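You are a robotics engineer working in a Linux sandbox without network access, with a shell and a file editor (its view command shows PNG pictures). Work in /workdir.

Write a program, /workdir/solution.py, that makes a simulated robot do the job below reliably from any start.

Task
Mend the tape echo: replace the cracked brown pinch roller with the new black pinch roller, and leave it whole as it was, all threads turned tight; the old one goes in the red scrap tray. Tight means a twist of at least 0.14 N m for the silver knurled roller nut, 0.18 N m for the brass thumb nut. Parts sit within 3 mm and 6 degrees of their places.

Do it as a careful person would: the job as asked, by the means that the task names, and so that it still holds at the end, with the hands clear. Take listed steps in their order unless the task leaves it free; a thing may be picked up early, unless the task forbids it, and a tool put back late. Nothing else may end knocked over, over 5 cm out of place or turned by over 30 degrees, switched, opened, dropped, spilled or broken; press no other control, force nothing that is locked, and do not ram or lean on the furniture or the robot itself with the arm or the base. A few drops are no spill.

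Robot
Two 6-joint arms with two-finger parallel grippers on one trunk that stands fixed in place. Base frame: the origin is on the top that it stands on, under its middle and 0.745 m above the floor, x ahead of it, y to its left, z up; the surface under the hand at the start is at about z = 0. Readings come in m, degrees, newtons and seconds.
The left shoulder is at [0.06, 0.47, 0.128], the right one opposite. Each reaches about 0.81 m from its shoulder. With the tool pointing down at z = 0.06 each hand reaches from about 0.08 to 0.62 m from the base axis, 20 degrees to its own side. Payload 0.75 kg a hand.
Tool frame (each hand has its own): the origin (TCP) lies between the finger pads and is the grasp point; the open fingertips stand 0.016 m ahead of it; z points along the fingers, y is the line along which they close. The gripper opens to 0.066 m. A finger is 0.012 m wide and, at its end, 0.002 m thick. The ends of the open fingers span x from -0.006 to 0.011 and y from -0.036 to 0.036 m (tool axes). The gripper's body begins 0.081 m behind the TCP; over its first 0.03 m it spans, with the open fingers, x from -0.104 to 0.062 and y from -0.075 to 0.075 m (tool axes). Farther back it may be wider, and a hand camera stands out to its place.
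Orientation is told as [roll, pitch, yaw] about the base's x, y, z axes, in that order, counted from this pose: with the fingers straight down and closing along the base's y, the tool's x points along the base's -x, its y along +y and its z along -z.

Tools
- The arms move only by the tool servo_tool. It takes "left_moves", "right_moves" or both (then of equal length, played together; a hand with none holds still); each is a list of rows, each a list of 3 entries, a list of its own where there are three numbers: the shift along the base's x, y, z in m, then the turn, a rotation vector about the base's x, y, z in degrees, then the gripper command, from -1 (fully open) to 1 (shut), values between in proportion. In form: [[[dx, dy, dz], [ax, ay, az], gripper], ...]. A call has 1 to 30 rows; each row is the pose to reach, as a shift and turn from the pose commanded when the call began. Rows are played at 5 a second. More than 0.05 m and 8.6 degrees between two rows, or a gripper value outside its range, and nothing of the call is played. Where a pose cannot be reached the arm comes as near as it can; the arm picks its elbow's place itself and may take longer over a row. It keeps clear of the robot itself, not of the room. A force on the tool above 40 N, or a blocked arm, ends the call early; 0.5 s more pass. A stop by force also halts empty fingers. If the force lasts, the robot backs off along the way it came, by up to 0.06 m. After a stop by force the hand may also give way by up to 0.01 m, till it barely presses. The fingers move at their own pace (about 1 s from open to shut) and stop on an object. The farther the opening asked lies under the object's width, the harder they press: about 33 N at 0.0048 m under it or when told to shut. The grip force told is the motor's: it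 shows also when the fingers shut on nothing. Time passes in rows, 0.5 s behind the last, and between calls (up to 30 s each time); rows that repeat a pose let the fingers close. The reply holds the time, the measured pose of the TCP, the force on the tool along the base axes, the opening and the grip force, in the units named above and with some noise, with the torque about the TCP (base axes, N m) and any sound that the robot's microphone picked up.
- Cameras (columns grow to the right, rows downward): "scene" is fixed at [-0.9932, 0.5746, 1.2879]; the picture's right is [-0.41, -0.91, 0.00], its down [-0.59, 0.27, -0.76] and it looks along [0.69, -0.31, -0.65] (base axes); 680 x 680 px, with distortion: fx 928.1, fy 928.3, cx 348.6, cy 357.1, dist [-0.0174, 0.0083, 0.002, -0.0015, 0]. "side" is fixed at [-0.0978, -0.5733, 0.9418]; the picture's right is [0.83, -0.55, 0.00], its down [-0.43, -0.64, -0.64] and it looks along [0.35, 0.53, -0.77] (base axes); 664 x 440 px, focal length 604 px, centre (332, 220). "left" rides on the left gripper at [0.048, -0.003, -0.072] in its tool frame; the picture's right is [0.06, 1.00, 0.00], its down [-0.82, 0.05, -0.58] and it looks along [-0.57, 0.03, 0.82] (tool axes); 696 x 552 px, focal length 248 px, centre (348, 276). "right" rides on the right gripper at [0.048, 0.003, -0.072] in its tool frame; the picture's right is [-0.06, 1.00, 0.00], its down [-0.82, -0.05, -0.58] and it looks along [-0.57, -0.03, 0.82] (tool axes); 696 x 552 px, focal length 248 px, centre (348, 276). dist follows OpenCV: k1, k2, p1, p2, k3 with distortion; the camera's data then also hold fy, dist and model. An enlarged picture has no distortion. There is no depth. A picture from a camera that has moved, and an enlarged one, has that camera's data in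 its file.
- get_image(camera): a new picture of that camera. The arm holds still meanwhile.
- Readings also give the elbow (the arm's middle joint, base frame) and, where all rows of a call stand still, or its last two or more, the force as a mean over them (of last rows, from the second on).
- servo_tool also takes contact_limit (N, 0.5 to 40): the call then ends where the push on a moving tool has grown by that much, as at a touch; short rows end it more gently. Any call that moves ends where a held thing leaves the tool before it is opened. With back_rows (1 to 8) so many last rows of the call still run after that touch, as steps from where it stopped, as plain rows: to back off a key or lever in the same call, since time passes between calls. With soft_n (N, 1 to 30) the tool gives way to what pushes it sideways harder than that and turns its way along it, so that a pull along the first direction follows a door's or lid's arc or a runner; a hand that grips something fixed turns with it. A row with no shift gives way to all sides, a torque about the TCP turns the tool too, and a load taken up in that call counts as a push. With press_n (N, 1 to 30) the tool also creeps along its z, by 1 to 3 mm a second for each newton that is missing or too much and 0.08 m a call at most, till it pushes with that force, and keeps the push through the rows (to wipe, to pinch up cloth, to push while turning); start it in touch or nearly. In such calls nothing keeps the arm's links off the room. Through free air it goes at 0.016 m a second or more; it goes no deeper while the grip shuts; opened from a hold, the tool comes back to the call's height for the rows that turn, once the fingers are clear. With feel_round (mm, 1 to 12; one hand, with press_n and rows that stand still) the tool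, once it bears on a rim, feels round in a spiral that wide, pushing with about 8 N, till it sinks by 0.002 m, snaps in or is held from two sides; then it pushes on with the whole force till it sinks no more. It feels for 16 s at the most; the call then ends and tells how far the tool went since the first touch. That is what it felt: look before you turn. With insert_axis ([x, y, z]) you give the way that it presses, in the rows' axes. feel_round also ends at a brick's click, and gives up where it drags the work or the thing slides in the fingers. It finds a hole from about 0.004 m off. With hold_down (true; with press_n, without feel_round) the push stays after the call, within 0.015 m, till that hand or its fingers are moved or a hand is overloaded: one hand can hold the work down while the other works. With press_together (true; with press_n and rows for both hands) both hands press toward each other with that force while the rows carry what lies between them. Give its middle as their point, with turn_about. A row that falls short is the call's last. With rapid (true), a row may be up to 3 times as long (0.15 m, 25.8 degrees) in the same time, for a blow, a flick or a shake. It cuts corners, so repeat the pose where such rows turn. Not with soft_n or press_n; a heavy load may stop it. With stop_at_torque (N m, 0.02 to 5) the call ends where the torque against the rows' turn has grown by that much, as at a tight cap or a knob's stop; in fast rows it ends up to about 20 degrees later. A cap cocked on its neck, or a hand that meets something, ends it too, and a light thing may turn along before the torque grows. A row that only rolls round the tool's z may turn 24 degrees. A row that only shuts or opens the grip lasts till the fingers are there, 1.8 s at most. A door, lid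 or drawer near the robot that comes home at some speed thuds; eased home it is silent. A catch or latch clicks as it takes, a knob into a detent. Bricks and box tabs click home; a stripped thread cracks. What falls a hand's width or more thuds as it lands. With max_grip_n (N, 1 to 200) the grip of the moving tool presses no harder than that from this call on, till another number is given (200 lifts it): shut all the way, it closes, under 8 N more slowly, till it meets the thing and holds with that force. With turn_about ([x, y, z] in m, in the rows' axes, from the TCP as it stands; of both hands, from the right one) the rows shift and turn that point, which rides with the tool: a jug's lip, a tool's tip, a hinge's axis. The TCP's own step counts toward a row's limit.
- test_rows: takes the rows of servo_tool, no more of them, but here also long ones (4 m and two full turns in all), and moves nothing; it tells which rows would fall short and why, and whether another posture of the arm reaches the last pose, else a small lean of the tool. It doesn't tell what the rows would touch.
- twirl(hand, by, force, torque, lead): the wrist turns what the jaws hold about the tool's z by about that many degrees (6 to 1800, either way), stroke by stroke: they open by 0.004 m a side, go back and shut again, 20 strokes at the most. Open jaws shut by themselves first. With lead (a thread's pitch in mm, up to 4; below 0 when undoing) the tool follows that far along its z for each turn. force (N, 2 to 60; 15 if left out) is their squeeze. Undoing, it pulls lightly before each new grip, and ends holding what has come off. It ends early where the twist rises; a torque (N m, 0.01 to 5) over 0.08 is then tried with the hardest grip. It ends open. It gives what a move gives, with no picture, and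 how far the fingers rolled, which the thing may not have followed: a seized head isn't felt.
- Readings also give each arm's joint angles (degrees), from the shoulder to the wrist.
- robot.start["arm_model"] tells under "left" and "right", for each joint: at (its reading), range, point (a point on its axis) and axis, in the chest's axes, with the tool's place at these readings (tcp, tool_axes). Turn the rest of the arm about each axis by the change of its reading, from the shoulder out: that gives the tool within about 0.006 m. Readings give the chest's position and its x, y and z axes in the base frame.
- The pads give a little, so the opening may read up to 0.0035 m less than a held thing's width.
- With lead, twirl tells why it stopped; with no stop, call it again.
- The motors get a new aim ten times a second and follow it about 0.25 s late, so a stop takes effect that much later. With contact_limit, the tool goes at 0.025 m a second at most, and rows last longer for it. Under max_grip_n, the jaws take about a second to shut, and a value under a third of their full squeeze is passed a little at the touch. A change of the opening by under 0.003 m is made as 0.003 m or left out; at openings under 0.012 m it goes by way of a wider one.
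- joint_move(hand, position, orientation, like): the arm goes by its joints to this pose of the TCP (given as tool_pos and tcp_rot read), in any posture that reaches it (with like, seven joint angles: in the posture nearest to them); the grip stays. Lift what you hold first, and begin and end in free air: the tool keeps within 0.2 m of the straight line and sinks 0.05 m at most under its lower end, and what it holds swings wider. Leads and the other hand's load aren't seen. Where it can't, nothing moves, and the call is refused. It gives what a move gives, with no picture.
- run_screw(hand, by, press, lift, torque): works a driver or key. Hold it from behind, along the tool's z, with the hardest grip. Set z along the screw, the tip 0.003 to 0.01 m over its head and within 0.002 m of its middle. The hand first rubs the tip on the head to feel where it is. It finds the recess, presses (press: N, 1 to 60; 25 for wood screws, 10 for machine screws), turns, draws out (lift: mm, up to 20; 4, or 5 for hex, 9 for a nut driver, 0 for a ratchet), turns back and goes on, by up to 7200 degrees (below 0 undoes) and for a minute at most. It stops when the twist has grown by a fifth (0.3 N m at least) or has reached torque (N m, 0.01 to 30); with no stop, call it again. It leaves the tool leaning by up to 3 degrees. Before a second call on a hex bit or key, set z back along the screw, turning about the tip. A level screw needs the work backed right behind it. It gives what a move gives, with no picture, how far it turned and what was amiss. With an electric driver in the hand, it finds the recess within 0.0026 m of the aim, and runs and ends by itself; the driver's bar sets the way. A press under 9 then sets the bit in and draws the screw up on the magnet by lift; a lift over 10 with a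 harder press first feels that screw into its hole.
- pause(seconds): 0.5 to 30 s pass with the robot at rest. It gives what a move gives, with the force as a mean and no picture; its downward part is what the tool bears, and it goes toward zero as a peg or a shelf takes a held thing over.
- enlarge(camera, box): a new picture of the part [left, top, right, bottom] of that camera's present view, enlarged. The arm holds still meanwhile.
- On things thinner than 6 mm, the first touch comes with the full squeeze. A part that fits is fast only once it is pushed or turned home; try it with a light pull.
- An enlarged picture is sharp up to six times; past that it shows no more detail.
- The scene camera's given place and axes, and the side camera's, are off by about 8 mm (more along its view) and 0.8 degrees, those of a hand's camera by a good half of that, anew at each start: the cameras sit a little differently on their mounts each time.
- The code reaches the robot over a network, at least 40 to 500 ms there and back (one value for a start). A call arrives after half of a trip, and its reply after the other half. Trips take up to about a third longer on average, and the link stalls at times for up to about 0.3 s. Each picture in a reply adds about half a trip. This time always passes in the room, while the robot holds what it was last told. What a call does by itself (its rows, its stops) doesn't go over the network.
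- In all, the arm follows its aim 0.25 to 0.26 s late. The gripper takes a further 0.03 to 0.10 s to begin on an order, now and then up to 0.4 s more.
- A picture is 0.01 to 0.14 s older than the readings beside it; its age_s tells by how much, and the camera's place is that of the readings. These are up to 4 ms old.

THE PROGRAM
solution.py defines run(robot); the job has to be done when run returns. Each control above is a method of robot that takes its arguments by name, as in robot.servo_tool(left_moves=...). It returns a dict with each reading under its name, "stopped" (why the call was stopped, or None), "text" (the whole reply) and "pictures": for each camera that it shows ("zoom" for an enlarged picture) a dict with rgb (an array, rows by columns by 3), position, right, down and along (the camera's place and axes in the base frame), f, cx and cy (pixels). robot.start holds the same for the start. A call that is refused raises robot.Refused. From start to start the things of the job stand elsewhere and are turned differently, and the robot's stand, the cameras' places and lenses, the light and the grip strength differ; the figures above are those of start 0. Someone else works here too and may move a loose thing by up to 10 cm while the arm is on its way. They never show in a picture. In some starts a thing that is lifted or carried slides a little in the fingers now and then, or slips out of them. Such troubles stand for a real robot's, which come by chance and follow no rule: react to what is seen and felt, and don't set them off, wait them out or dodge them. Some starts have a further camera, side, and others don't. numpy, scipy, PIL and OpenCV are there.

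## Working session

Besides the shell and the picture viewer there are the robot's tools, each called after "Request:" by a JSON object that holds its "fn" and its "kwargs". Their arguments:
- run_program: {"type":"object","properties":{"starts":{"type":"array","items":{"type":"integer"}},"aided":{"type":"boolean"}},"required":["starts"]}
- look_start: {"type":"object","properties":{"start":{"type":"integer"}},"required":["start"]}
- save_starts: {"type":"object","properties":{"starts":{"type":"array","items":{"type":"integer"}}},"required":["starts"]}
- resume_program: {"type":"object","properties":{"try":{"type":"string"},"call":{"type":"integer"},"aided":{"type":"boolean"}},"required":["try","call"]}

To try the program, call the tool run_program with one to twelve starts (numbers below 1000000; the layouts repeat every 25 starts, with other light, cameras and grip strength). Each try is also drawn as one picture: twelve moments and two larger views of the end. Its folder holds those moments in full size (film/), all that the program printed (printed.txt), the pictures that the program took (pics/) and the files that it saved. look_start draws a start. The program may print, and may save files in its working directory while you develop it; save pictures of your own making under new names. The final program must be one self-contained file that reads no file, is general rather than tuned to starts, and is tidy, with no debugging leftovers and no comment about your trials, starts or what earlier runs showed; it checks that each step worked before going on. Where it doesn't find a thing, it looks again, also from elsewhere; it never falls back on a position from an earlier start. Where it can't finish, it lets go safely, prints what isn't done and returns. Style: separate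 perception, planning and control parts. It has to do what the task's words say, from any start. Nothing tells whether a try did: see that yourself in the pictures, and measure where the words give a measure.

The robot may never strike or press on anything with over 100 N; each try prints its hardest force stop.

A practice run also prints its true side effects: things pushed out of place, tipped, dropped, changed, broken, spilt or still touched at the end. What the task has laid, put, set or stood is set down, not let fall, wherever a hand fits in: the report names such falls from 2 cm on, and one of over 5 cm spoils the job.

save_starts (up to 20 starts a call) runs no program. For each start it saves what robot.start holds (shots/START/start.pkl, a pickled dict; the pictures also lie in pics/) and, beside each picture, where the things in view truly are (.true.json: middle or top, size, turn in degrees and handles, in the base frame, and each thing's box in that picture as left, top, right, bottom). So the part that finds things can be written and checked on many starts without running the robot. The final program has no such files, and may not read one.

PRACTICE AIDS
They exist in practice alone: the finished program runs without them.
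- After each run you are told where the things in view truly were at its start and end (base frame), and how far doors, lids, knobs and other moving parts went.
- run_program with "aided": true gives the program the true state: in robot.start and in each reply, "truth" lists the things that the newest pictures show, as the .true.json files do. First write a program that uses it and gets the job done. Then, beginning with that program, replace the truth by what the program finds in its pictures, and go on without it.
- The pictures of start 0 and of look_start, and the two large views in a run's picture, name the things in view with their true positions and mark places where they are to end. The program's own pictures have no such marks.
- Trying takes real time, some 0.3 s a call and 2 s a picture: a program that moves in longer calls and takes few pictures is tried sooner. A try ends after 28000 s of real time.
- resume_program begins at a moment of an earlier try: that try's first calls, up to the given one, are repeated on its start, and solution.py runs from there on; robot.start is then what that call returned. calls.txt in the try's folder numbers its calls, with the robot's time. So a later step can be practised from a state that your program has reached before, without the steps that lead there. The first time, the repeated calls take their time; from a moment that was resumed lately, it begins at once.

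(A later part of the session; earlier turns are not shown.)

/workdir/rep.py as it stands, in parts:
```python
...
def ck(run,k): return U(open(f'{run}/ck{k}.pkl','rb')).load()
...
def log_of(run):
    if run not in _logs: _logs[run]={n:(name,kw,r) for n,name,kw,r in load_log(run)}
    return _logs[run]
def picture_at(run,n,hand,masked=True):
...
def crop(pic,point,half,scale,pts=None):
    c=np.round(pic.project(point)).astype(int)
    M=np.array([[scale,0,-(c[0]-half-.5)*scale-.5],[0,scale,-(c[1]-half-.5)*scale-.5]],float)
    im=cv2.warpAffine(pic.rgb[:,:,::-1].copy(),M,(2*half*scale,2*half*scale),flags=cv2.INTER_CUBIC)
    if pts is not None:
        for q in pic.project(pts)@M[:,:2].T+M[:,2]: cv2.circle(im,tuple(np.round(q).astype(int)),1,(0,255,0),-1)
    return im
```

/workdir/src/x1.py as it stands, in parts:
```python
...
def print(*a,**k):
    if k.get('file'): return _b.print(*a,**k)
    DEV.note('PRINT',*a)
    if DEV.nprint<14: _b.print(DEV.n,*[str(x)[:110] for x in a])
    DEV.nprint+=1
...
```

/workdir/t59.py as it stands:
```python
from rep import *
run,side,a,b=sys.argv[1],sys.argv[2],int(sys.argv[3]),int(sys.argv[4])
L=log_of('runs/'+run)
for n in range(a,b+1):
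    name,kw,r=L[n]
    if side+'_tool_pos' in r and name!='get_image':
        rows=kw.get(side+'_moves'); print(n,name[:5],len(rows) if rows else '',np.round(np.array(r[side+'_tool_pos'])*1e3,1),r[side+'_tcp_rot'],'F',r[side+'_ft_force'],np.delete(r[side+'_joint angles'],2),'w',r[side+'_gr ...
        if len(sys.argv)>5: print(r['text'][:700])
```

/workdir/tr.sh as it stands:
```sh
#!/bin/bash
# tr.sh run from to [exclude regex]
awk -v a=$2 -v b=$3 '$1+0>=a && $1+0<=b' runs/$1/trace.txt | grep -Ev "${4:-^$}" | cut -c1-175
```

```bash
cd /workdir && ./tr.sh 023_start2 698 770 "fit_in|see_load" 
```

```text
698 1249s  <servo_tool>  stops so far: 2, the hardest at 43 N
698 1249s  grip r (-1.0 -76.5 198.6 y-54 l0.1) F[0, 0, 0] Mz-0.01 w40.0 g0
698 1249s  CHECKPOINT 16
698 1249s  ===== 16 fit the left brass thumb nut
698 1249s  >reach_for left brass thumb nut
699 1250s   <joint_move>  stops so far: 2, the hardest at 43 N
700 1254s   <servo_tool>  stops so far: 2, the hardest at 43 N
700 1254s   travel 2 (-85.9 -61.1 138.0 y5 l0.0) miss 0.7
701 1254s   _note left brass thumb nut (-86.1 -62.7 70.0 y5 l0.0)
702 1256s   <servo_tool>  stops so far: 2, the hardest at 43 N
703 1258s   <servo_tool>  stops so far: 2, the hardest at 43 N
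703 1258s   nudge [1.0 0.2 -0.6 0.2 -0.3 -0.1] r (-87.0 -62.9 103.6 y5 l0.4) F[-1, -1, 0] Mz0.01 w40.0 g0
703 1258s   settle 2 [1.0 0.2 -0.6 0.2 -0.3 -0.1]
704 1258s   _note left brass thumb nut (-85.9 -63.0 70.0 y5 l0.0)
705 1260s   <servo_tool>  stops so far: 2, the hardest at 43 N
705 1260s   nudge [-0.7 0.2 -0.7 -0.5 -0.5 -0.2] r (-85.0 -63.4 102.7 y5 l0.7) F[-1, 0, -1] Mz0.00 w40.0 g0
706 1261s   <servo_tool>  stops so far: 2, the hardest at 43 N
706 1261s   nudge [-0.6 0.4 -0.6 -0.5 -0.5 -0.2] r (-85.1 -63.5 102.6 y5 l0.7) F[1, 1, -1] Mz0.03 w40.0 g0
707 1263s   <servo_tool>  stops so far: 2, the hardest at 43 N
707 1263s   nudge [0.1 0.0 -0.7 -0.6 -0.6 0.2] r (-85.8 -63.2 102.7 y5 l0.9) F[0, 0, 1] Mz0.00 w40.0 g0
707 1263s   settle 3 [0.1 0.0 -0.7 -0.6 -0.6 0.2]
708 1264s   <servo_tool>  stops so far: 2, the hardest at 43 N
709 1266s   <servo_tool>  stops so far: 2, the hardest at 43 N
709 1266s   advance 2 of 14.7 left -0.5 r (-85.7 -63.1 87.5 y5 l0.9) F[0, 1, -1] Mz-0.04 w40.0 g0
710 1267s  <servo_tool>  stops so far: 2, the hardest at 43 N
710 1267s  grip r (-85.7 -63.1 87.6 y5 l0.9) F[0, 1, 0] Mz0.02 w26.2 g33
711 1269s  <servo_tool>  stops so far: 2, the hardest at 43 N
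712 1270s  <servo_tool>  stops so far: 2, the hardest at 43 N
712 1270s  travel 2 (-85.7 -63.1 107.6 y5 l0.9) miss 0.9
714 1273s  <servo_tool>  stops so far: 2, the hardest at 43 N
715 1279s  <servo_tool>  stops so far: 2, the hardest at 43 N
716 1281s  <servo_tool>  stops so far: 2, the hardest at 43 N
716 1281s  travel 3 (-19.4 71.1 169.6 y-165 l0.0) miss 0.7
717 1281s  sight_pin (-1.5 74.2 125.0 y-0 l0.0)
717 1281s  >slip_on (-1.5 74.2 131.4 y-0 l0.0)
718 1284s   <servo_tool>  stops so far: 2, the hardest at 43 N
718 1284s   travel 1 (-2.2 74.7 165.6 y-165 l0.0) miss 1.1
720 1286s   <servo_tool>  stops so far: 2, the hardest at 43 N
721 1287s   <servo_tool>  stops so far: 2, the hardest at 43 N
721 1287s   nudge [0.5 -0.1 0.1 0.2 -0.2 -0.0] r (-2.0 75.0 157.6 y-166 l0.3) F[0, 0, -2] Mz0.00 w25.9 g33
722 1289s   <servo_tool>  stops so far: 2, the hardest at 43 N
722 1289s   nudge [0.0 -0.3 0.1 0.2 -0.1 0.1] r (-1.6 75.2 157.6 y-166 l0.2) F[1, 4, 1] Mz-0.03 w25.9 g33
722 1289s   settle 3 [0.0 -0.3 0.1 0.2 -0.1 0.1]
724 1291s   <servo_tool>  stops so far: 2, the hardest at 43 N
724 1291s   nudge [-0.5 0.1 -0.2 0.5 0.5 0.0] r (-1.4 74.8 157.9 y-166 l0.7) F[0, 1, 0] Mz0.01 w25.9 g33
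725 1292s   <servo_tool>  stops so far: 2, the hardest at 43 N
725 1292s   nudge [-0.2 0.1 -0.1 0.5 0.4 0.0] r (-1.7 74.7 157.8 y-166 l0.7) F[0, -1, 0] Mz-0.01 w25.9 g33
725 1292s   settle 2 [-0.2 0.1 -0.1 0.5 0.4 0.0]
726 1292s   line_up 9 load (-1.3 73.9 140.2 y-166 l0.8)
727 1294s   <servo_tool>  stops so far: 2, the hardest at 43 N
727 1294s   nudge [0.0 0.0 0.8 0.2 -0.4 0.0] r (-1.6 74.5 154.1 y-166 l0.8) F[-1, 1, -1] Mz0.00 w25.9 g32
728 1296s   <servo_tool>  stops so far: 2, the hardest at 43 N
728 1296s   nudge [-0.2 -0.3 -1.6 0.4 -0.6 0.0] r (-1.3 74.9 152.8 y-166 l1.0) F[0, 0, -2] Mz-0.01 w25.9 g33
729 1297s   <servo_tool>  stops so far: 2, the hardest at 43 N
729 1297s   nudge [-0.2 -0.3 -2.9 0.3 -0.6 0.0] r (-1.3 74.9 152.7 y-166 l0.9) F[1, 3, 2] Mz-0.01 w25.9 g33
730 1299s   <servo_tool>  stops so far: 2, the hardest at 43 N
730 1299s   nudge [-0.2 -0.3 -5.0 0.3 -0.6 -0.1] r (-1.3 74.9 152.7 y-165 l0.9) F[1, 2, 6] Mz0.01 w25.9 g33
730 1299s   advance 4 of 7.7 left 2.5 r (-1.3 74.9 152.7 y-165 l0.9) F[1, 2, 6] Mz0.01 w25.9 g33
730 1299s   lower_to 132.5: load (-1.1 74.2 135.0 y-165 l0.9)
731 1300s   <servo_tool>  stops so far: 2, the hardest at 43 N
731 1300s   nudge [-0.0 -0.0 -4.6 -0.0 -0.0 -0.0] r (-1.3 74.9 152.7 y-165 l0.9) F[1, 2, 4] Mz0.03 w25.9 g34
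732 1302s   <servo_tool>  stops so far: 2, the hardest at 43 N
732 1302s   nudge [-0.0 -0.0 -6.6 -0.0 -0.0 -0.0] r (-1.3 74.9 152.7 y-165 l0.9) F[-1, -3, 0] Mz-0.01 w25.9 g33
732 1302s   advance 2 of 3.6 left 3.6 r (-1.3 74.9 152.7 y-165 l0.9) F[-1, -3, 0] Mz-0.01 w25.9 g33
732 1302s   lower_to 131.4: load (-1.1 74.2 135.0 y-165 l0.9)
733 1303s   <servo_tool>  stops so far: 2, the hardest at 43 N
734 1305s   <servo_tool>  stops so far: 2, the hardest at 43 N
734 1305s   travel 2 (-1.8 74.6 165.7 y-165 l0.0) miss 3.3
736 1307s   <servo_tool>  stops so far: 2, the hardest at 43 N
737 1308s   <servo_tool>  stops so far: 2, the hardest at 43 N
738 1310s   <servo_tool>  stops so far: 2, the hardest at 43 N
739 1311s   <servo_tool>  stops so far: 2, the hardest at 43 N
740 1313s   <servo_tool>  stops so far: 2, the hardest at 43 N
740 1313s   settle 5 [1.5 0.3 5.5 0.5 -0.8 -0.1]
742 1315s   <servo_tool>  stops so far: 2, the hardest at 43 N
743 1316s   <servo_tool> STOP stopped in row 4 (right hand): the held thing left the tool; the commanded pose is now the measured one stops so far: 2, the hardest at 43 N
743 1316s  PRINT Setback: the left brass thumb nut slipped out of the fingers
744 1317s  <servo_tool>  stops so far: 2, the hardest at 43 N
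744 1317s  grip r (0.5 73.7 174.3 y-165 l1.3) F[0, 2, 0] Mz0.00 w14.0 g0
745 1319s  <servo_tool>  stops so far: 2, the hardest at 43 N
745 1319s  >search left brass thumb nut
746 1320s   <joint_move>  stops so far: 2, the hardest at 43 N
747 1326s   <servo_tool>  stops so far: 2, the hardest at 43 N
748 1327s   <servo_tool>  stops so far: 2, the hardest at 43 N
748 1327s   travel 3 (29.5 90.5 224.4 y38 l8.5) miss 2.4
750 1327s   _note left brass thumb nut (-2.0 74.3 129.6 y-0 l0.0)
750 1327s  >unscrew left brass thumb nut
750 1327s   >reach_for left brass thumb nut
751 1335s    <servo_tool>  stops so far: 2, the hardest at 43 N
752 1336s    <servo_tool>  stops so far: 2, the hardest at 43 N
752 1336s    travel 2 (-2.0 74.3 197.6 y-110 l0.0) miss 1.7
753 1336s    _note left brass thumb nut (-1.3 74.9 131.5 y-0 l0.0)
754 1338s    <servo_tool>  stops so far: 2, the hardest at 43 N
755 1340s    <servo_tool>  stops so far: 2, the hardest at 43 N
756 1341s    <servo_tool>  stops so far: 2, the hardest at 43 N
757 1343s    <servo_tool>  stops so far: 2, the hardest at 43 N
757 1343s    nudge [0.9 0.5 -3.1 -0.4 0.0 0.1] r (-2.2 74.2 167.6 y-110 l0.4) F[0, -1, 0] Mz0.02 w40.0 g0
758 1344s    <servo_tool>  stops so far: 2, the hardest at 43 N
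758 1344s    nudge [-0.5 -0.1 0.4 -0.2 -0.0 0.1] r (-0.8 74.9 164.1 y-110 l0.2) F[0, -2, -1] Mz0.04 w40.0 g0
758 1344s    settle 5 [-0.5 -0.1 0.4 -0.2 -0.0 0.1]
759 1344s    _note left brass thumb nut (-1.7 75.1 133.0 y-0 l0.0)
760 1347s    <servo_tool>  stops so far: 2, the hardest at 43 N
761 1348s    <servo_tool>  stops so far: 2, the hardest at 43 N
761 1348s    advance 2 of 14.2 left -0.3 r (-1.3 75.7 150.8 y-110 l0.5) F[2, 4, 1] Mz0.04 w40.0 g0
762 1350s    <servo_tool>  stops so far: 2, the hardest at 43 N
762 1350s    nudge [-0.1 0.0 0.2 -0.0 0.2 0.0] r (-1.7 75.1 150.8 y-110 l0.2) F[-1, -1, -2] Mz-0.01 w40.0 g0
762 1350s    settle 1 [-0.1 0.0 0.2 -0.0 0.2 0.0]
763 1351s   <servo_tool>  stops so far: 2, the hardest at 43 N
763 1351s   grip r (-2.0 76.4 150.9 y-110 l0.4) F[0, 1, 2] Mz-0.01 w27.0 g19
764 1353s   <servo_tool> STOP stopped in row 7 (right hand): the held thing left the tool; the commanded pose is now the measured one stops so far: 2, the hardest at 43 N
764 1353s  PRINT Setback: stopped in row 7 (right hand): the held thing left the tool; the commanded pose is now the measured one
765 1354s  <servo_tool>  stops so far: 2, the hardest at 43 N
765 1354s  grip r (-10.8 77.4 153.2 y10 l1.1) F[0, 0, 0] Mz0.02 w14.0 g0
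766 1356s  <servo_tool>  stops so far: 2, the hardest at 43 N
766 1356s  >unscrew left brass thumb nut
766 1356s   >reach_for left brass thumb nut
767 1358s    <joint_move>  stops so far: 2, the hardest at 43 N
768 1363s    <servo_tool>  stops so far: 2, the hardest at 43 N
768 1363s    travel 2 (-1.7 75.1 201.0 y-110 l0.0) miss 1.0
769 1363s    _note left brass thumb nut (0.1 75.2 134.9 y-0 l0.0)
770 1365s    <servo_tool>  stops so far: 2, the hardest at 43 N
```

```bash
cd /workdir && ./tr.sh 023_start1 659 725 "fit_in|see_load" 
```

```text
659 1092s  grip r (11.1 2.5 195.9 y0 l13.7) F[-4, -4, -3] Mz-0.02 w65.9 g0
659 1092s  CHECKPOINT 15
659 1092s  ===== 15 fit the right brass thumb nut
659 1092s  >reach_for right brass thumb nut
660 1096s   travel 1 (-85.2 -109.1 138.0 y37 l0.0) miss 1.7
661 1096s   _note right brass thumb nut (-85.3 -110.7 70.0 y37 l0.0)
663 1099s   nudge [0.4 0.2 -0.6 0.3 -0.1 0.1] r (-85.6 -110.8 103.6 y37 l0.3) F[1, 1, -1] Mz0.02 w40.0 g0
663 1099s   settle 2 [0.4 0.2 -0.6 0.3 -0.1 0.1]
664 1099s   _note right brass thumb nut (-85.0 -110.5 70.0 y37 l0.0)
665 1101s   nudge [-0.0 -0.7 0.1 0.3 -0.3 0.1] r (-84.9 -109.7 101.9 y37 l0.4) F[-1, 1, -1] Mz0.03 w40.0 g0
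665 1101s   settle 1 [-0.0 -0.7 0.1 0.3 -0.3 0.1]
667 1104s   advance 2 of 14.0 left 0.3 r (-84.9 -109.9 88.2 y37 l0.3) F[1, 1, 0] Mz0.00 w40.0 g0
668 1105s  grip r (-84.9 -110.0 88.2 y37 l0.3) F[1, 1, 0] Mz0.02 w25.9 g33
670 1108s  travel 2 (-84.9 -110.0 108.2 y37 l0.3) miss 1.0
674 1117s  travel 3 (-20.6 -76.0 170.2 y180 l0.0) miss 1.9
675 1117s  sight_pin (-0.3 -78.6 125.0 y-0 l0.0)
675 1117s  >slip_on (-0.3 -78.6 131.4 y-0 l0.0)
676 1119s   travel 1 (-0.7 -78.3 166.3 y180 l0.0) miss 0.4
679 1122s   nudge [-0.3 0.7 -0.7 0.0 0.3 -0.0] r (-0.6 -79.0 159.0 y180 l0.3) F[1, 2, 1] Mz0.01 w25.9 g33
680 1124s   nudge [0.3 -0.2 0.1 -0.3 0.1 -0.0] r (-1.0 -78.3 158.2 y180 l0.3) F[2, 2, 1] Mz-0.01 w25.9 g33
681 1125s   nudge [0.3 -0.1 0.1 -0.3 0.1 -0.0] r (-1.0 -78.4 158.2 y180 l0.3) F[1, 1, -1] Mz-0.01 w25.9 g33
682 1126s   nudge [-0.4 0.8 -0.1 0.0 0.2 -0.0] r (-0.4 -79.2 158.4 y180 l0.3) F[0, 0, -1] Mz0.02 w25.9 g33
682 1126s   settle 5 [-0.4 0.8 -0.1 0.0 0.2 -0.0]
684 1128s   nudge [0.4 -0.3 0.4 -0.2 -0.3 -0.0] r (-1.0 -78.2 157.9 y180 l0.3) F[-1, -1, -1] Mz0.02 w25.9 g33
685 1130s   nudge [0.2 -0.2 0.2 -0.2 -0.3 -0.0] r (-0.8 -78.2 158.1 y180 l0.3) F[-1, -1, -2] Mz-0.01 w25.9 g33
685 1130s   settle 2 [0.2 -0.2 0.2 -0.2 -0.3 -0.0]
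686 1130s   line_up 11 load (-0.5 -78.5 140.5 y180 l0.4)
687 1131s   nudge [-0.9 -0.2 -1.9 0.1 -0.0 0.1] r (0.2 -78.1 157.8 y180 l0.4) F[-1, -2, -1] Mz-0.02 w25.9 g33
688 1133s   nudge [0.5 0.8 -0.3 0.6 -0.6 0.0] r (-1.1 -79.0 155.1 y180 l1.0) F[-1, 0, -2] Mz0.01 w25.9 g33
689 1134s   nudge [0.0 0.3 -1.4 0.7 -0.8 0.1] r (-0.5 -78.5 153.5 y180 l1.2) F[0, 0, 0] Mz-0.03 w25.9 g34
690 1136s   nudge [-0.3 -0.5 -1.7 0.6 -0.8 -0.3] r (-0.2 -77.7 152.2 y-180 l1.2) F[0, -1, -1] Mz0.03 w25.9 g33
691 1137s   nudge [-0.3 0.2 -1.7 1.0 -0.7 -0.3] r (-0.2 -78.3 151.6 y-180 l1.2) F[-1, -1, -2] Mz0.00 w25.9 g33
691 1137s   advance 5 of 8.0 left 0.7 r (-0.2 -78.3 151.6 y-180 l1.2) F[-1, -1, -2] Mz0.00 w25.9 g33
691 1137s   lower_to 132.5: load (-0.2 -78.7 133.2 y-180 l1.2)
692 1138s   nudge [0.3 -0.2 -1.8 -0.0 -0.1 -0.0] r (-0.5 -78.1 150.6 y-180 l1.3) F[2, 3, -1] Mz0.02 w25.9 g33
693 1140s   nudge [0.3 -0.3 -1.7 0.0 -0.1 -0.1] r (-0.5 -78.0 150.5 y-180 l1.3) F[-2, 2, -1] Mz-0.03 w25.9 g33
693 1140s   advance 2 of 1.8 left 0.7 r (-0.5 -78.0 150.5 y-180 l1.3) F[-2, 2, -1] Mz-0.03 w25.9 g33
693 1140s   lower_to 131.4: load (-0.5 -78.4 132.1 y-180 l1.3)
693 1140s  >screw_down right brass thumb nut
694 1143s   roll q6 164.2 lead 0.7 r (-0.4 -78.1 150.8 y-125 l1.3) F[-2, -1, -2] Mz0.00 w25.9 g33
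694 1143s   stroke 0.849 False
695 1145s   nudge [-0.1 0.4 1.1 -0.3 0.4 0.6] r (-0.4 -78.6 153.7 y-126 l0.8) F[0, 2, -2] Mz-0.03 w25.9 g32
696 1146s   nudge [-0.5 0.8 2.0 0.2 0.4 0.2] r (-0.1 -79.4 155.7 y-126 l0.7) F[2, 3, 1] Mz0.04 w25.9 g33
696 1146s   comes_away True r (-0.1 -79.4 155.7 y-126 l0.7) F[2, 3, 1] Mz0.04 w25.9 g33
696 1146s  PRINT Setback: the right brass thumb nut does not take the thread
698 1149s  travel 1 (-0.1 -80.2 195.5 y-126 l0.9) miss 1.6
702 1162s  travel 3 (-20.7 -78.5 170.5 y180 l0.0) miss 2.4
703 1162s  sight_pin (-1.3 -78.6 125.0 y-0 l0.0)
703 1162s  >slip_on (-1.3 -78.6 131.4 y-0 l0.0)
704 1164s   travel 1 (-1.6 -78.3 166.5 y180 l0.0) miss 2.2
707 1167s   nudge [-0.5 -1.0 0.0 0.2 0.1 -0.0] r (-1.2 -77.4 158.5 y180 l0.3) F[1, 2, -1] Mz-0.04 w25.9 g33
708 1169s   nudge [-0.4 0.8 -0.1 0.7 -0.0 -0.0] r (-1.2 -79.0 158.6 y180 l0.7) F[1, 1, -1] Mz-0.02 w25.9 g33
709 1170s   nudge [-0.3 0.8 -0.1 0.7 -0.0 -0.0] r (-1.3 -78.9 158.6 y180 l0.7) F[1, 2, 0] Mz0.03 w25.9 g33
710 1172s   nudge [0.6 -0.1 -0.3 0.4 -0.2 -0.0] r (-2.2 -78.2 158.8 y180 l0.5) F[0, 0, -1] Mz-0.02 w25.9 g33
710 1172s   settle 5 [0.6 -0.1 -0.3 0.4 -0.2 -0.0]
712 1173s   nudge [-0.2 0.2 -0.6 0.2 -0.1 0.0] r (-1.4 -78.4 159.1 y180 l0.2) F[1, 1, -1] Mz0.02 w25.9 g33
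713 1175s   nudge [-0.0 0.1 -0.6 0.3 -0.1 0.0] r (-1.6 -78.3 159.1 y180 l0.3) F[0, 1, -1] Mz-0.03 w25.9 g33
713 1175s   settle 2 [-0.0 0.1 -0.6 0.3 -0.1 0.0]
714 1175s   line_up 11 load (-1.2 -78.7 140.0 y180 l0.3)
715 1177s   nudge [0.1 0.3 -0.8 0.2 -0.4 -0.0] r (-1.4 -78.5 156.4 y180 l0.7) F[-1, -1, -2] Mz0.01 w25.9 g33
716 1178s   nudge [-0.2 -0.1 0.7 0.6 -0.8 -0.1] r (-1.0 -78.0 152.7 y180 l1.3) F[2, 2, 1] Mz0.00 w25.9 g33
717 1179s   nudge [-0.0 0.1 -0.3 0.9 -1.1 -0.1] r (-1.1 -78.2 150.4 y180 l1.7) F[2, 3, 0] Mz0.03 w25.9 g33
717 1179s   advance 3 of 7.5 left -0.7 r (-1.1 -78.2 150.4 y180 l1.7) F[2, 3, 0] Mz0.03 w25.9 g33
717 1179s   lower_to 132.5: load (-1.1 -78.8 131.8 y180 l1.7)
717 1179s   advance 0 of 0.4 left 0.4 r (-1.1 -78.2 150.4 y180 l1.7) F[2, 3, 0] Mz0.03 w25.9 g33
717 1179s   lower_to 131.4: load (-1.1 -78.8 131.8 y180 l1.7)
717 1179s  >screw_down right brass thumb nut
718 1183s   roll q6 164.6 lead 0.4 r (-1.1 -77.8 150.5 y-126 l1.7) F[1, -1, 0] Mz0.01 w25.9 g33
718 1183s   stroke 0.849 False
719 1184s   nudge [0.1 0.0 1.3 -0.3 0.4 0.2] r (-1.3 -78.0 153.2 y-126 l1.1) F[3, 4, 1] Mz0.01 w25.9 g34
720 1186s   nudge [0.2 -0.2 1.5 -0.3 0.3 -0.0] r (-1.6 -77.9 155.7 y-126 l0.7) F[1, 1, 1] Mz0.02 w25.9 g33
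720 1186s   comes_away True r (-1.6 -77.9 155.7 y-126 l0.7) F[1, 1, 1] Mz0.02 w25.9 g33
720 1186s  PRINT Setback: the right brass thumb nut does not take the thread
722 1189s  travel 1 (-2.0 -77.4 194.4 y-126 l0.8) miss 1.3
```

```bash
cd /workdir && python3 t59.py 023_start2 right 725 745 | cut -c1-200; python3 t59.py 023_start2 right 760 766 | cut -c1-200; cat rep.py
```

```text
725 servo 4 [177.2 -51.5 156.5] [-0.5, -0.6, -126.8] F [-0.4, -0.7, -0.4] [  74.    15.8   82.7    0.7   81.8 -159.3] w 0.0259 
727 servo 4 [177.2 -51.5 152.7] [-0.4, -1.1, -126.8] F [-1.1, 1.1, -1.3] [  74.    16.3   82.7    0.7   81.9 -159.3] w 0.0259 
728 servo 4 [177.2 -51.1 151.3] [-0.3, -1.3, -126.8] F [0.3, 0.0, -1.6] [  74.    16.5   82.7    0.8   81.9 -159.3] w 0.0259 
729 servo 4 [177.2 -51.1 151.2] [-0.4, -1.3, -126.8] F [0.7, 3.3, 1.8] [  74.    16.5   82.7    0.8   81.9 -159.4] w 0.0259 
730 servo 4 [177.2 -51.1 151.2] [-0.4, -1.3, -126.7] F [1.2, 1.7, 5.7] [  74.    16.5   82.7    0.8   81.9 -159.4] w 0.0259 
731 servo 4 [177.2 -51.1 151.2] [-0.4, -1.3, -126.7] F [1.1, 1.5, 3.8] [  74.    16.5   82.7    0.8   81.9 -159.5] w 0.0259 
732 servo 4 [177.2 -51.1 151.2] [-0.4, -1.3, -126.7] F [-0.9, -3.2, 0.3] [  74.    16.5   82.7    0.8   81.9 -159.5] w 0.0259 
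733 servo 4 [174.9 -52.4 157.3] [-0.3, -2.1, -126.5] F [-1.1, -2.1, -7.8] [  74.1   16.6   81.5    1.1   83.8 -159.5] w 0.0257 
734 servo 4 [175.1 -52.4 157.4] [-0.8, -2.2, -126.1] F [-1.1, 1.2, 1.2] [  73.9   16.5   81.5    1.5   83.8 -160.2] w 0.0257 
736 servo 4 [175.3 -52.5 157.6] [-1.3, -2.2, -126.1] F [-0.6, 2.2, -3.6] [  73.7   16.4   81.7    2.    83.5 -160.5] w 0.0257 
737 servo 4 [175.3 -52.4 157.6] [-1.3, -2.1, -126.1] F [-2.4, 0.1, -3.9] [  73.7   16.3   81.7    1.9   83.5 -160.5] w 0.0257 
738 servo 4 [175.4 -52.4 157.8] [-1.3, -2.1, -126.0] F [-2.7, -4.6, -12.4] [  73.7   16.3   81.7    1.9   83.4 -160.6] w 0.0257 
739 servo 4 [175.3 -52.2 157.7] [-1.3, -2.1, -126.0] F [-1.1, -2.2, -12.3] [  73.7   16.3   81.7    1.9   83.4 -160.6] w 0.0257 
740 servo 4 [175.4 -52.2 158. ] [-1.3, -2.1, -126.0] F [-2.0, 0.6, -7.7] [  73.7   16.3   81.6    1.9   83.5 -160.6] w 0.0257 
742 servo 4 [175.4 -52.2 158.1] [-1.3, -2.0, -126.0] F [-1.1, 0.6, -7.5] [  73.7   16.3   81.7    1.9   83.5 -160.6] w 0.0257 
743 servo 4 [178.7 -50.6 171.8] [-1.8, -0.2, -126.1] F [0.5, 2.1, -0.6] [  73.4   15.1   80.7    1.8   83.7 -160.8] w 0.0 stopped in row 4 (right hand): the held thing left
744 servo 1 [178.9 -50.3 172.1] [-1.8, -0.1, -126.1] F [0.4, 1.8, 0.4] [  73.4   15.1   80.7    1.7   83.6 -160.8] w 0.014 
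745 servo 7 [180.3 -49.8 235. ] [-2.4, 1.8, -125.9] F [1.2, 1.9, 0.6] [  73.3   13.9   70.5    1.7   93.1 -160.8] w 0.014 
760 servo 5 [174.9 -51.7 154.7] [-0.6, 0.7, -70.4] F [1.4, 2.1, 0.9] [ 74.2  15.3  83.8   1.   80.6 144.4] w 0.04 
761 servo 5 [174.9 -51.6 150.1] [-0.4, 1.1, -70.4] F [1.6, 4.5, 0.7] [ 74.2  15.2  84.8   1.   79.3 144.3] w 0.04 
762 servo 4 [175.  -52.3 150.1] [-0.5, 0.8, -70.7] F [-0.7, -1.2, -1.6] [ 74.2  15.2  84.8   0.9  79.6 144.7] w 0.04 
763 servo 1 [174.  -51.5 150.2] [-0.5, 1.0, -70.6] F [0.4, 1.2, 2.1] [ 74.3  15.2  84.8   1.   79.5 144.6] w 0.027 
764 servo 14 [168.2 -56.3 152.4] [1.2, 1.2, 49.9] F [1.0, 2.0, 0.7] [74.6 14.8 85.   1.7 80.9 24.4] w 0.0 stopped in row 7 (right hand): the held thing left
765 servo 1 [166.2 -55.8 152.6] [1.2, 1.3, 49.0] F [-0.2, 0.3, 0.3] [74.8 14.8 85.   1.7 80.9 25.5] w 0.014 
766 servo 7 [165.6 -54.7 211. ] [1.7, 0.4, 48.0] F [-0.1, -2.5, -1.9] [74.9 13.3 75.9  1.7 90.4 26.9] w 0.014 
"""offline replay: current sources + a run's checkpoints and pictures"""
from ana import *
import sys, time
__name__='rep'
exec(''.join(open('src/'+f).read() for f in ['a_head.py','b_edges.py','c_models.py','d_find.py','e_plan.py','f_hand.py','g_work.py','h_job.py']))
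class U(pickle.Unpickler):
    def persistent_load(s,i): return None if i=='robot' else globals()[i]
def ck(run,k): return U(open(f'{run}/ck{k}.pkl','rb')).load()
_logs={}
def log_of(run):
    if run not in _logs: _logs[run]={n:(name,kw,r) for n,name,kw,r in load_log(run)}
    return _logs[run]
def picture_at(run,n,hand,masked=True):
    L=log_of(run); k=n
    while k in L and hand.side+'_tool_pos' not in L[k][2]: k-=1
    if k not in L: k=0
    hand._take(L[k][2])
    c,p=list(L[n][2]['pictures'].items())[0]
    pic=Picture(dict(p,rgb=rgb(p)))
    if c!='zoom': pic.camera=hand.pose@hand.mount
    else:
        k=n
        while 'zoom' in L[k][2]['pictures']: k-=1
        main=list(L[k][2]['pictures'].values())[0]
        pic.camera=hand.pose@hand.mount@inv(Picture(dict(main,rgb=np.zeros((9,9,3),np.uint8))).told)@pic.told
    return hand._masked(pic) if masked else pic
def mm(tw): return np.round(np.r_[tw[:3]*1000,np.degrees(tw[3:])],1)
def crop(pic,point,half,scale,pts=None):
    c=np.round(pic.project(point)).astype(int)
    M=np.array([[scale,0,-(c[0]-half-.5)*scale-.5],[0,scale,-(c[1]-half-.5)*scale-.5]],float)
    im=cv2.warpAffine(pic.rgb[:,:,::-1].copy(),M,(2*half*scale,2*half*scale),flags=cv2.INTER_CUBIC)
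    if pts is not None:
        for q in pic.project(pts)@M[:,:2].T+M[:,2]: cv2.circle(im,tuple(np.round(q).astype(int)),1,(0,255,0),-1)
    return im
```

```bash
cd /workdir && cat > t60.py <<'E'
from rep import *
run='runs/023_start2'
job=ck(run,16)[1]; h=job.right.hand
ims=[]
L=log_of(run)
ns=[n for n in range(716,826) if L[n][0]=='get_image']
print(ns)
for n in ns[:16]:
    p=picture_at(run,n,h,False)
    im=crop(p,np.array([-0.0015,0.0745,0.137]),70,3)
    cv2.putText(im,str(n),(5,20),0,.7,(0,255,255),2); ims.append(im)
while len(ims)%4: ims.append(ims[0]*0)
cv2.imwrite('v1.png',np.vstack([np.hstack(ims[i:i+4]) for i in range(0,len(ims),4)]))
E
python3 t60.py
```

```text
[717, 719, 723, 726, 735, 741, 749, 753, 759, 769, 772, 783, 785, 787, 793, 799, 812, 816, 819]
```

View /workdir/v1.png

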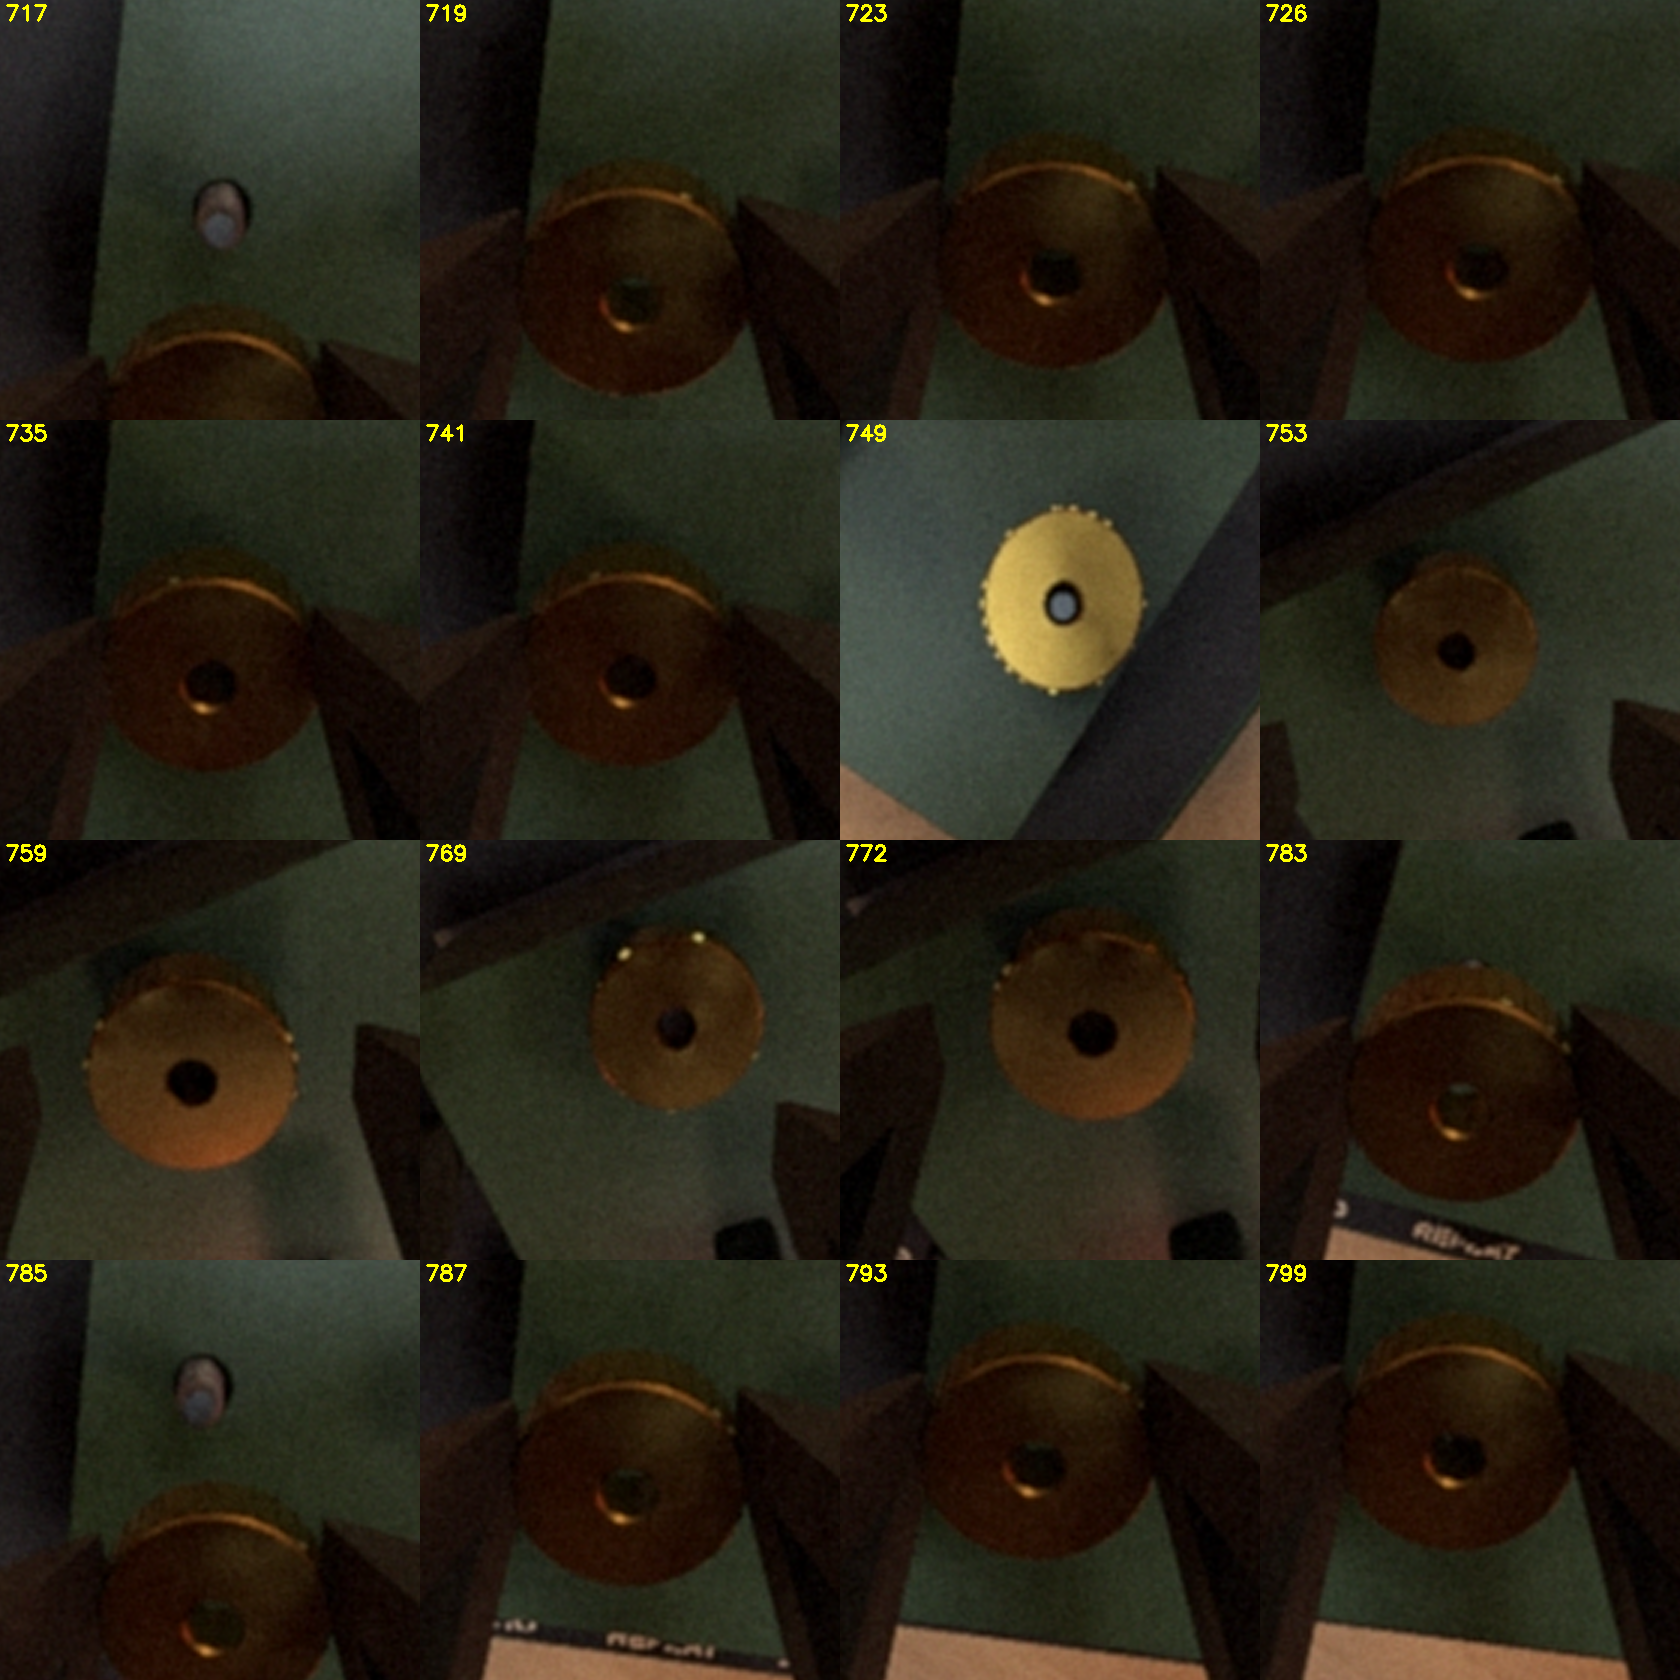

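```bash
cd /workdir && ls runs/023_start2 | head -40; ./tr.sh 023_start2 770 826 "fit_in|see_load|stops so far: 2, the hardest at 43 N$" | cut -c1-150; ./tr.sh 023_start2 650 675 "fit_in|see_load|stops so far: 2, the hardest at 43 N$" | cut -c1-150
```

```text
calls.txt
ck1.pkl
ck10.pkl
ck11.pkl
ck12.pkl
ck13.pkl
ck14.pkl
ck15.pkl
ck16.pkl
ck2.pkl
ck3.pkl
ck4.pkl
ck5.pkl
ck6.pkl
ck7.pkl
ck8.pkl
ck9.pkl
film
film.png
log.pkl
pics
printed.txt
solution.py
trace.txt
771 1367s    nudge [-0.3 -0.1 -2.1 -0.2 0.4 0.1] r (0.3 75.3 170.0 y-110 l0.5) F[0, 0, 0] Mz-0.02 w40.0 g0
771 1367s    settle 2 [-0.3 -0.1 -2.1 -0.2 0.4 0.1]
772 1367s    _note left brass thumb nut (-1.7 75.4 133.8 y-0 l0.0)
773 1369s    nudge [-0.5 -0.4 -0.5 -0.4 0.1 0.0] r (-1.3 75.7 166.3 y-110 l0.4) F[0, 3, 2] Mz0.02 w40.0 g0
773 1369s    settle 1 [-0.5 -0.4 -0.5 -0.4 0.1 0.0]
775 1372s    advance 2 of 14.5 left -0.7 r (-1.0 75.7 151.1 y-110 l0.5) F[-1, 1, -1] Mz-0.03 w40.0 g0
776 1374s    nudge [-0.8 -0.3 0.6 -0.5 0.2 0.1] r (-1.0 75.6 151.2 y-110 l0.5) F[0, 0, -1] Mz-0.03 w40.0 g0
777 1375s    nudge [-0.1 -0.2 0.2 -0.4 0.0 0.1] r (-1.7 75.5 151.6 y-110 l0.4) F[-1, -2, -1] Mz0.01 w40.0 g0
777 1375s    settle 2 [-0.1 -0.2 0.2 -0.4 0.0 0.1]
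778 1377s   grip r (-1.7 75.6 151.9 y-110 l0.5) F[-1, -1, 0] Mz-0.01 w27.0 g19
779 1380s   roll q6 -164.3 lead -0.7 r (-1.9 74.7 152.4 y-158 l0.3) F[-1, -1, 0] Mz-0.01 w27.0 g19
779 1380s   stroke 0.865 False
780 1382s   nudge [-0.8 -0.3 -1.0 -1.0 1.2 -0.6] r (-1.4 74.7 161.7 y-158 l1.8) F[0, 0, -1] Mz-0.04 w27.0 g19
780 1382s   comes_away True r (-1.4 74.7 161.7 y-158 l1.8) F[0, 0, -1] Mz-0.04 w27.0 g19
782 1385s  travel 2 (-1.4 74.7 181.7 y-158 l1.8) miss 0.4
784 1387s  travel 1 (-20.2 69.1 170.8 y-165 l0.0) miss 1.2
785 1387s  sight_pin (-1.5 74.2 125.0 y-0 l0.0)
785 1387s  >slip_on (-1.5 74.2 131.4 y-0 l0.0)
786 1389s   travel 1 (-1.4 74.6 166.8 y-165 l0.0) miss 1.6
789 1393s   nudge [-0.3 -0.8 0.1 -0.1 0.1 0.1] r (-1.1 75.3 158.7 y-165 l0.2) F[1, 3, 0] Mz0.01 w27.0 g19
790 1394s   nudge [0.7 0.5 -0.2 0.1 -0.1 0.1] r (-2.0 74.1 159.0 y-165 l0.2) F[-2, -1, -2] Mz0.00 w27.0 g19
791 1396s   nudge [0.3 -0.0 -0.6 0.0 -0.0 0.1] r (-1.6 74.5 159.4 y-165 l0.0) F[-1, -2, -3] Mz-0.01 w27.0 g19
792 1398s   nudge [0.1 -0.1 -0.8 0.0 -0.0 0.1] r (-1.5 74.6 159.6 y-165 l0.0) F[-1, -2, -1] Mz0.03 w27.0 g19
792 1398s   settle 5 [0.1 -0.1 -0.8 0.0 -0.0 0.1]
794 1400s   nudge [-0.7 -0.5 0.0 0.4 0.4 0.0] r (-0.9 75.1 158.7 y-165 l0.6) F[0, 2, 4] Mz0.00 w27.0 g19
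795 1401s   nudge [-0.5 -0.6 0.1 0.3 0.3 -0.0] r (-1.1 75.2 158.7 y-165 l0.5) F[0, 2, 0] Mz0.02 w27.0 g19
796 1402s   nudge [0.7 0.7 -0.0 0.6 0.1 0.0] r (-2.1 73.9 158.8 y-165 l0.6) F[1, 1, -1] Mz-0.02 w27.0 g19
797 1404s   nudge [0.3 0.5 -0.1 0.6 0.2 0.0] r (-1.8 74.2 158.9 y-165 l0.6) F[0, 0, -1] Mz-0.03 w27.0 g19
798 1406s   nudge [-0.4 -0.2 -0.2 0.4 0.3 0.0] r (-1.1 74.9 158.9 y-165 l0.6) F[1, 2, 0] Mz0.00 w27.0 g19
798 1406s   settle 5 [-0.4 -0.2 -0.2 0.4 0.3 0.0]
799 1406s   line_up 14 load (-1.4 74.4 140.2 y-165 l0.7)
800 1408s   nudge [0.3 0.3 -2.1 0.1 -0.2 0.0] r (-1.8 74.5 158.1 y-165 l0.6) F[-1, -2, -1] Mz0.00 w27.0 g19
801 1409s   nudge [0.1 0.1 -2.9 -0.0 -0.2 -0.0] r (-1.5 74.7 158.0 y-165 l0.5) F[0, -2, -1] Mz0.02 w27.0 g18
802 1411s   nudge [-0.1 -0.1 -0.2 0.4 -0.6 0.0] r (-1.2 74.9 153.2 y-165 l0.9) F[0, 3, 4] Mz0.02 w26.2 g20
803 1413s   nudge [-0.2 -0.2 -2.5 0.4 -0.7 0.0] r (-1.1 75.1 152.8 y-165 l0.9) F[0, -1, -1] Mz-0.03 w25.9 g19
803 1413s   advance 4 of 7.7 left 1.5 r (-1.1 75.1 152.8 y-165 l0.9) F[0, -1, -1] Mz-0.03 w25.9 g19
803 1413s   lower_to 132.5: load (-1.2 74.6 134.0 y-165 l0.9)
804 1414s   nudge [-0.0 -0.0 -3.6 0.0 -0.0 0.0] r (-1.1 75.1 152.8 y-165 l0.9) F[-1, -2, 0] Mz0.00 w25.9 g19
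805 1416s   nudge [-0.1 0.1 -5.6 0.0 -0.0 -0.1] r (-1.0 75.1 152.8 y-165 l0.9) F[1, -1, 1] Mz0.01 w25.9 g19
805 1416s   advance 2 of 2.6 left 2.6 r (-1.0 75.1 152.8 y-165 l0.9) F[1, -1, 1] Mz0.01 w25.9 g19
805 1416s   lower_to 131.4: load (-1.1 74.5 134.0 y-165 l0.9)
806 1417s  PRINT Setback: the left brass thumb nut slipped out of the fingers
807 1418s  grip r (-1.5 75.8 167.5 y-165 l0.6) F[1, 4, 2] Mz-0.01 w24.0 g0
808 1420s  >search left brass thumb nut
811 1429s   travel 3 (26.0 94.1 224.4 y41 l8.5) miss 1.8
813 1429s   _note left brass thumb nut (-3.1 74.5 130.0 y-0 l8.0)
813 1429s  >unscrew left brass thumb nut
813 1429s   >reach_for left brass thumb nut
815 1437s    travel 2 (6.2 73.0 197.3 y-110 l8.0) miss 0.5
816 1437s    _note left brass thumb nut (-1.9 74.7 132.3 y-0 l0.0)
818 1441s    nudge [0.0 -0.7 -0.8 -0.5 0.1 -0.0] r (-1.9 75.2 166.1 y-110 l0.5) F[-1, -2, -1] Mz-0.02 w40.0 g0
818 1441s    settle 2 [0.0 -0.7 -0.8 -0.5 0.1 -0.0]
819 1441s    _note left brass thumb nut (-1.9 75.1 133.0 y-0 l0.0)
822 1447s    advance 3 of 14.4 left -0.2 r (-2.4 74.9 150.8 y-110 l0.4) F[0, 0, 0] Mz-0.02 w40.0 g0
823 1449s    nudge [0.3 -0.1 0.1 -0.4 -0.1 0.0] r (-2.1 75.1 150.9 y-110 l0.4) F[0, 2, 0] Mz-0.04 w40.0 g0
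823 1449s    settle 1 [0.3 -0.1 0.1 -0.4 -0.1 0.0]
824 1450s   grip r (-2.0 74.7 150.9 y-110 l0.3) F[-2, -3, -1] Mz0.02 w27.0 g19
825 1452s  PRINT Setback: stopped in row 7 (right hand): the held thing left the tool; the commanded pose is now the measured one
825 1452s  PRINT NOT DONE fit the left brass thumb nut
650 1145s   nudge [0.4 -0.2 -1.2 0.1 -0.7 0.1] r (-0.5 -77.8 154.1 y165 l0.6) F[1, 0, -1] Mz0.02 w25.9 g33
651 1146s   nudge [0.6 0.2 -0.0 0.2 -1.3 0.1] r (-0.6 -78.3 151.1 y165 l1.1) F[0, 0, 1] Mz-0.01 w25.9 g32
651 1146s   advance 4 of 7.7 left 0.4 r (-0.6 -78.3 151.1 y165 l1.1) F[0, 0, 1] Mz-0.01 w25.9 g32
651 1146s   lower_to 132.5: load (-0.6 -78.8 132.9 y165 l1.1)
652 1148s   nudge [0.0 0.0 -2.5 -0.0 0.0 -0.0] r (-0.6 -78.3 151.1 y165 l1.1) F[0, -1, -1] Mz0.03 w25.9 g33
652 1148s   advance 1 of 1.5 left 1.5 r (-0.6 -78.3 151.1 y165 l1.1) F[0, -1, -1] Mz0.03 w25.9 g33
652 1148s   lower_to 131.4: load (-0.6 -78.8 132.9 y165 l1.1)
652 1148s  >screw_down right brass thumb nut
653 1154s   roll q6 164.5 lead 0.5 r (-0.9 -77.4 150.8 y-148 l1.2) F[1, 1, 0] Mz0.06 w25.7 g33
653 1154s   stroke 0.871 False
654 1155s   nudge [-0.0 0.0 3.9 0.1 0.1 0.3] r (-0.9 -77.4 150.9 y-149 l1.2) F[1, 2, -3] Mz0.05 w25.7 g33
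655 1156s   nudge [-0.0 -0.0 4.0 -0.1 0.1 0.2] r (-0.9 -77.4 150.9 y-149 l1.1) F[0, 2, -5] Mz0.05 w25.7 g33
656 1158s   comes_away False r (-0.9 -77.3 150.9 y-149 l1.2) F[0, 0, -3] Mz0.02 w25.7 g34
657 1162s   roll q6 -164.2 lead -0.8 r (-0.9 -77.4 151.0 y-180 l1.2) F[2, 2, 0] Mz-0.05 w34.8 g0
660 1165s   nudge [-0.3 0.0 -0.0 0.2 0.1 -0.1] r (0.4 -78.5 148.6 y-179 l0.2) F[-1, -1, -1] Mz0.02 w34.8 g0
660 1165s   settle 2 [-0.3 0.0 -0.0 0.2 0.1 -0.1]
661 1167s   grip r (-0.1 -77.9 148.7 y-179 l0.0) F[0, 1, 0] Mz-0.01 w26.2 g19
662 1172s   roll q6 164.3 lead 0.7 r (-0.8 -77.1 148.2 y-148 l0.2) F[1, 2, 1] Mz0.00 w25.9 g19
662 1172s   stroke 0.912 False
663 1175s   roll q6 -164.2 lead -0.8 r (0.6 -78.6 148.6 y-179 l0.1) F[1, 2, 1] Mz-0.01 w35.1 g0
665 1177s   nudge [0.5 0.1 -0.8 -0.3 -0.2 -0.4] r (-0.4 -78.7 148.4 y-179 l0.3) F[0, -1, 0] Mz-0.02 w35.1 g0
665 1177s   settle 1 [0.5 0.1 -0.8 -0.3 -0.2 -0.4]
666 1179s   grip r (-0.4 -78.3 148.5 y-179 l0.4) F[1, -1, 0] Mz0.00 w26.2 g19
667 1183s   roll q6 164.2 lead 0.8 r (-1.1 -77.5 147.8 y-148 l0.5) F[-1, 0, 0] Mz-0.01 w25.9 g18
667 1183s   stroke 0.914 False
668 1187s   roll q6 -164.3 lead -0.7 r (-0.5 -78.3 148.0 y-179 l0.3) F[-1, 0, -1] Mz0.01 w35.1 g0
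670 1189s   nudge [1.0 0.2 -1.2 -0.0 0.9 -0.5] r (-1.1 -78.7 147.9 y-179 l0.9) F[0, 0, 0] Mz-0.01 w35.1 g0
671 1190s   nudge [-0.2 -0.6 -1.2 -0.2 1.2 0.1] r (0.0 -78.0 147.9 y-179 l1.2) F[0, 1, -1] Mz0.02 w35.1 g0
672 1192s   nudge [-0.2 -0.1 -1.3 -0.1 1.2 0.0] r (0.0 -78.5 148.0 y-179 l1.2) F[0, 0, -1] Mz-0.02 w35.1 g0
672 1192s   settle 3 [-0.2 -0.1 -1.3 -0.1 1.2 0.0]
673 1193s   grip r (-0.1 -78.0 148.0 y-179 l1.2) F[0, 0, 0] Mz0.03 w26.2 g18
674 1198s   roll q6 164.4 lead 0.6 r (-1.8 -77.1 147.2 y-148 l0.8) F[0, 2, 0] Mz0.01 w25.9 g18
674 1198s   stroke 0.912 False
675 1202s   roll q6 -164.2 lead -0.8 r (-0.6 -79.0 147.2 y-179 l1.0) F[-1, -2, -1] Mz-0.04 w35.1 g0
```

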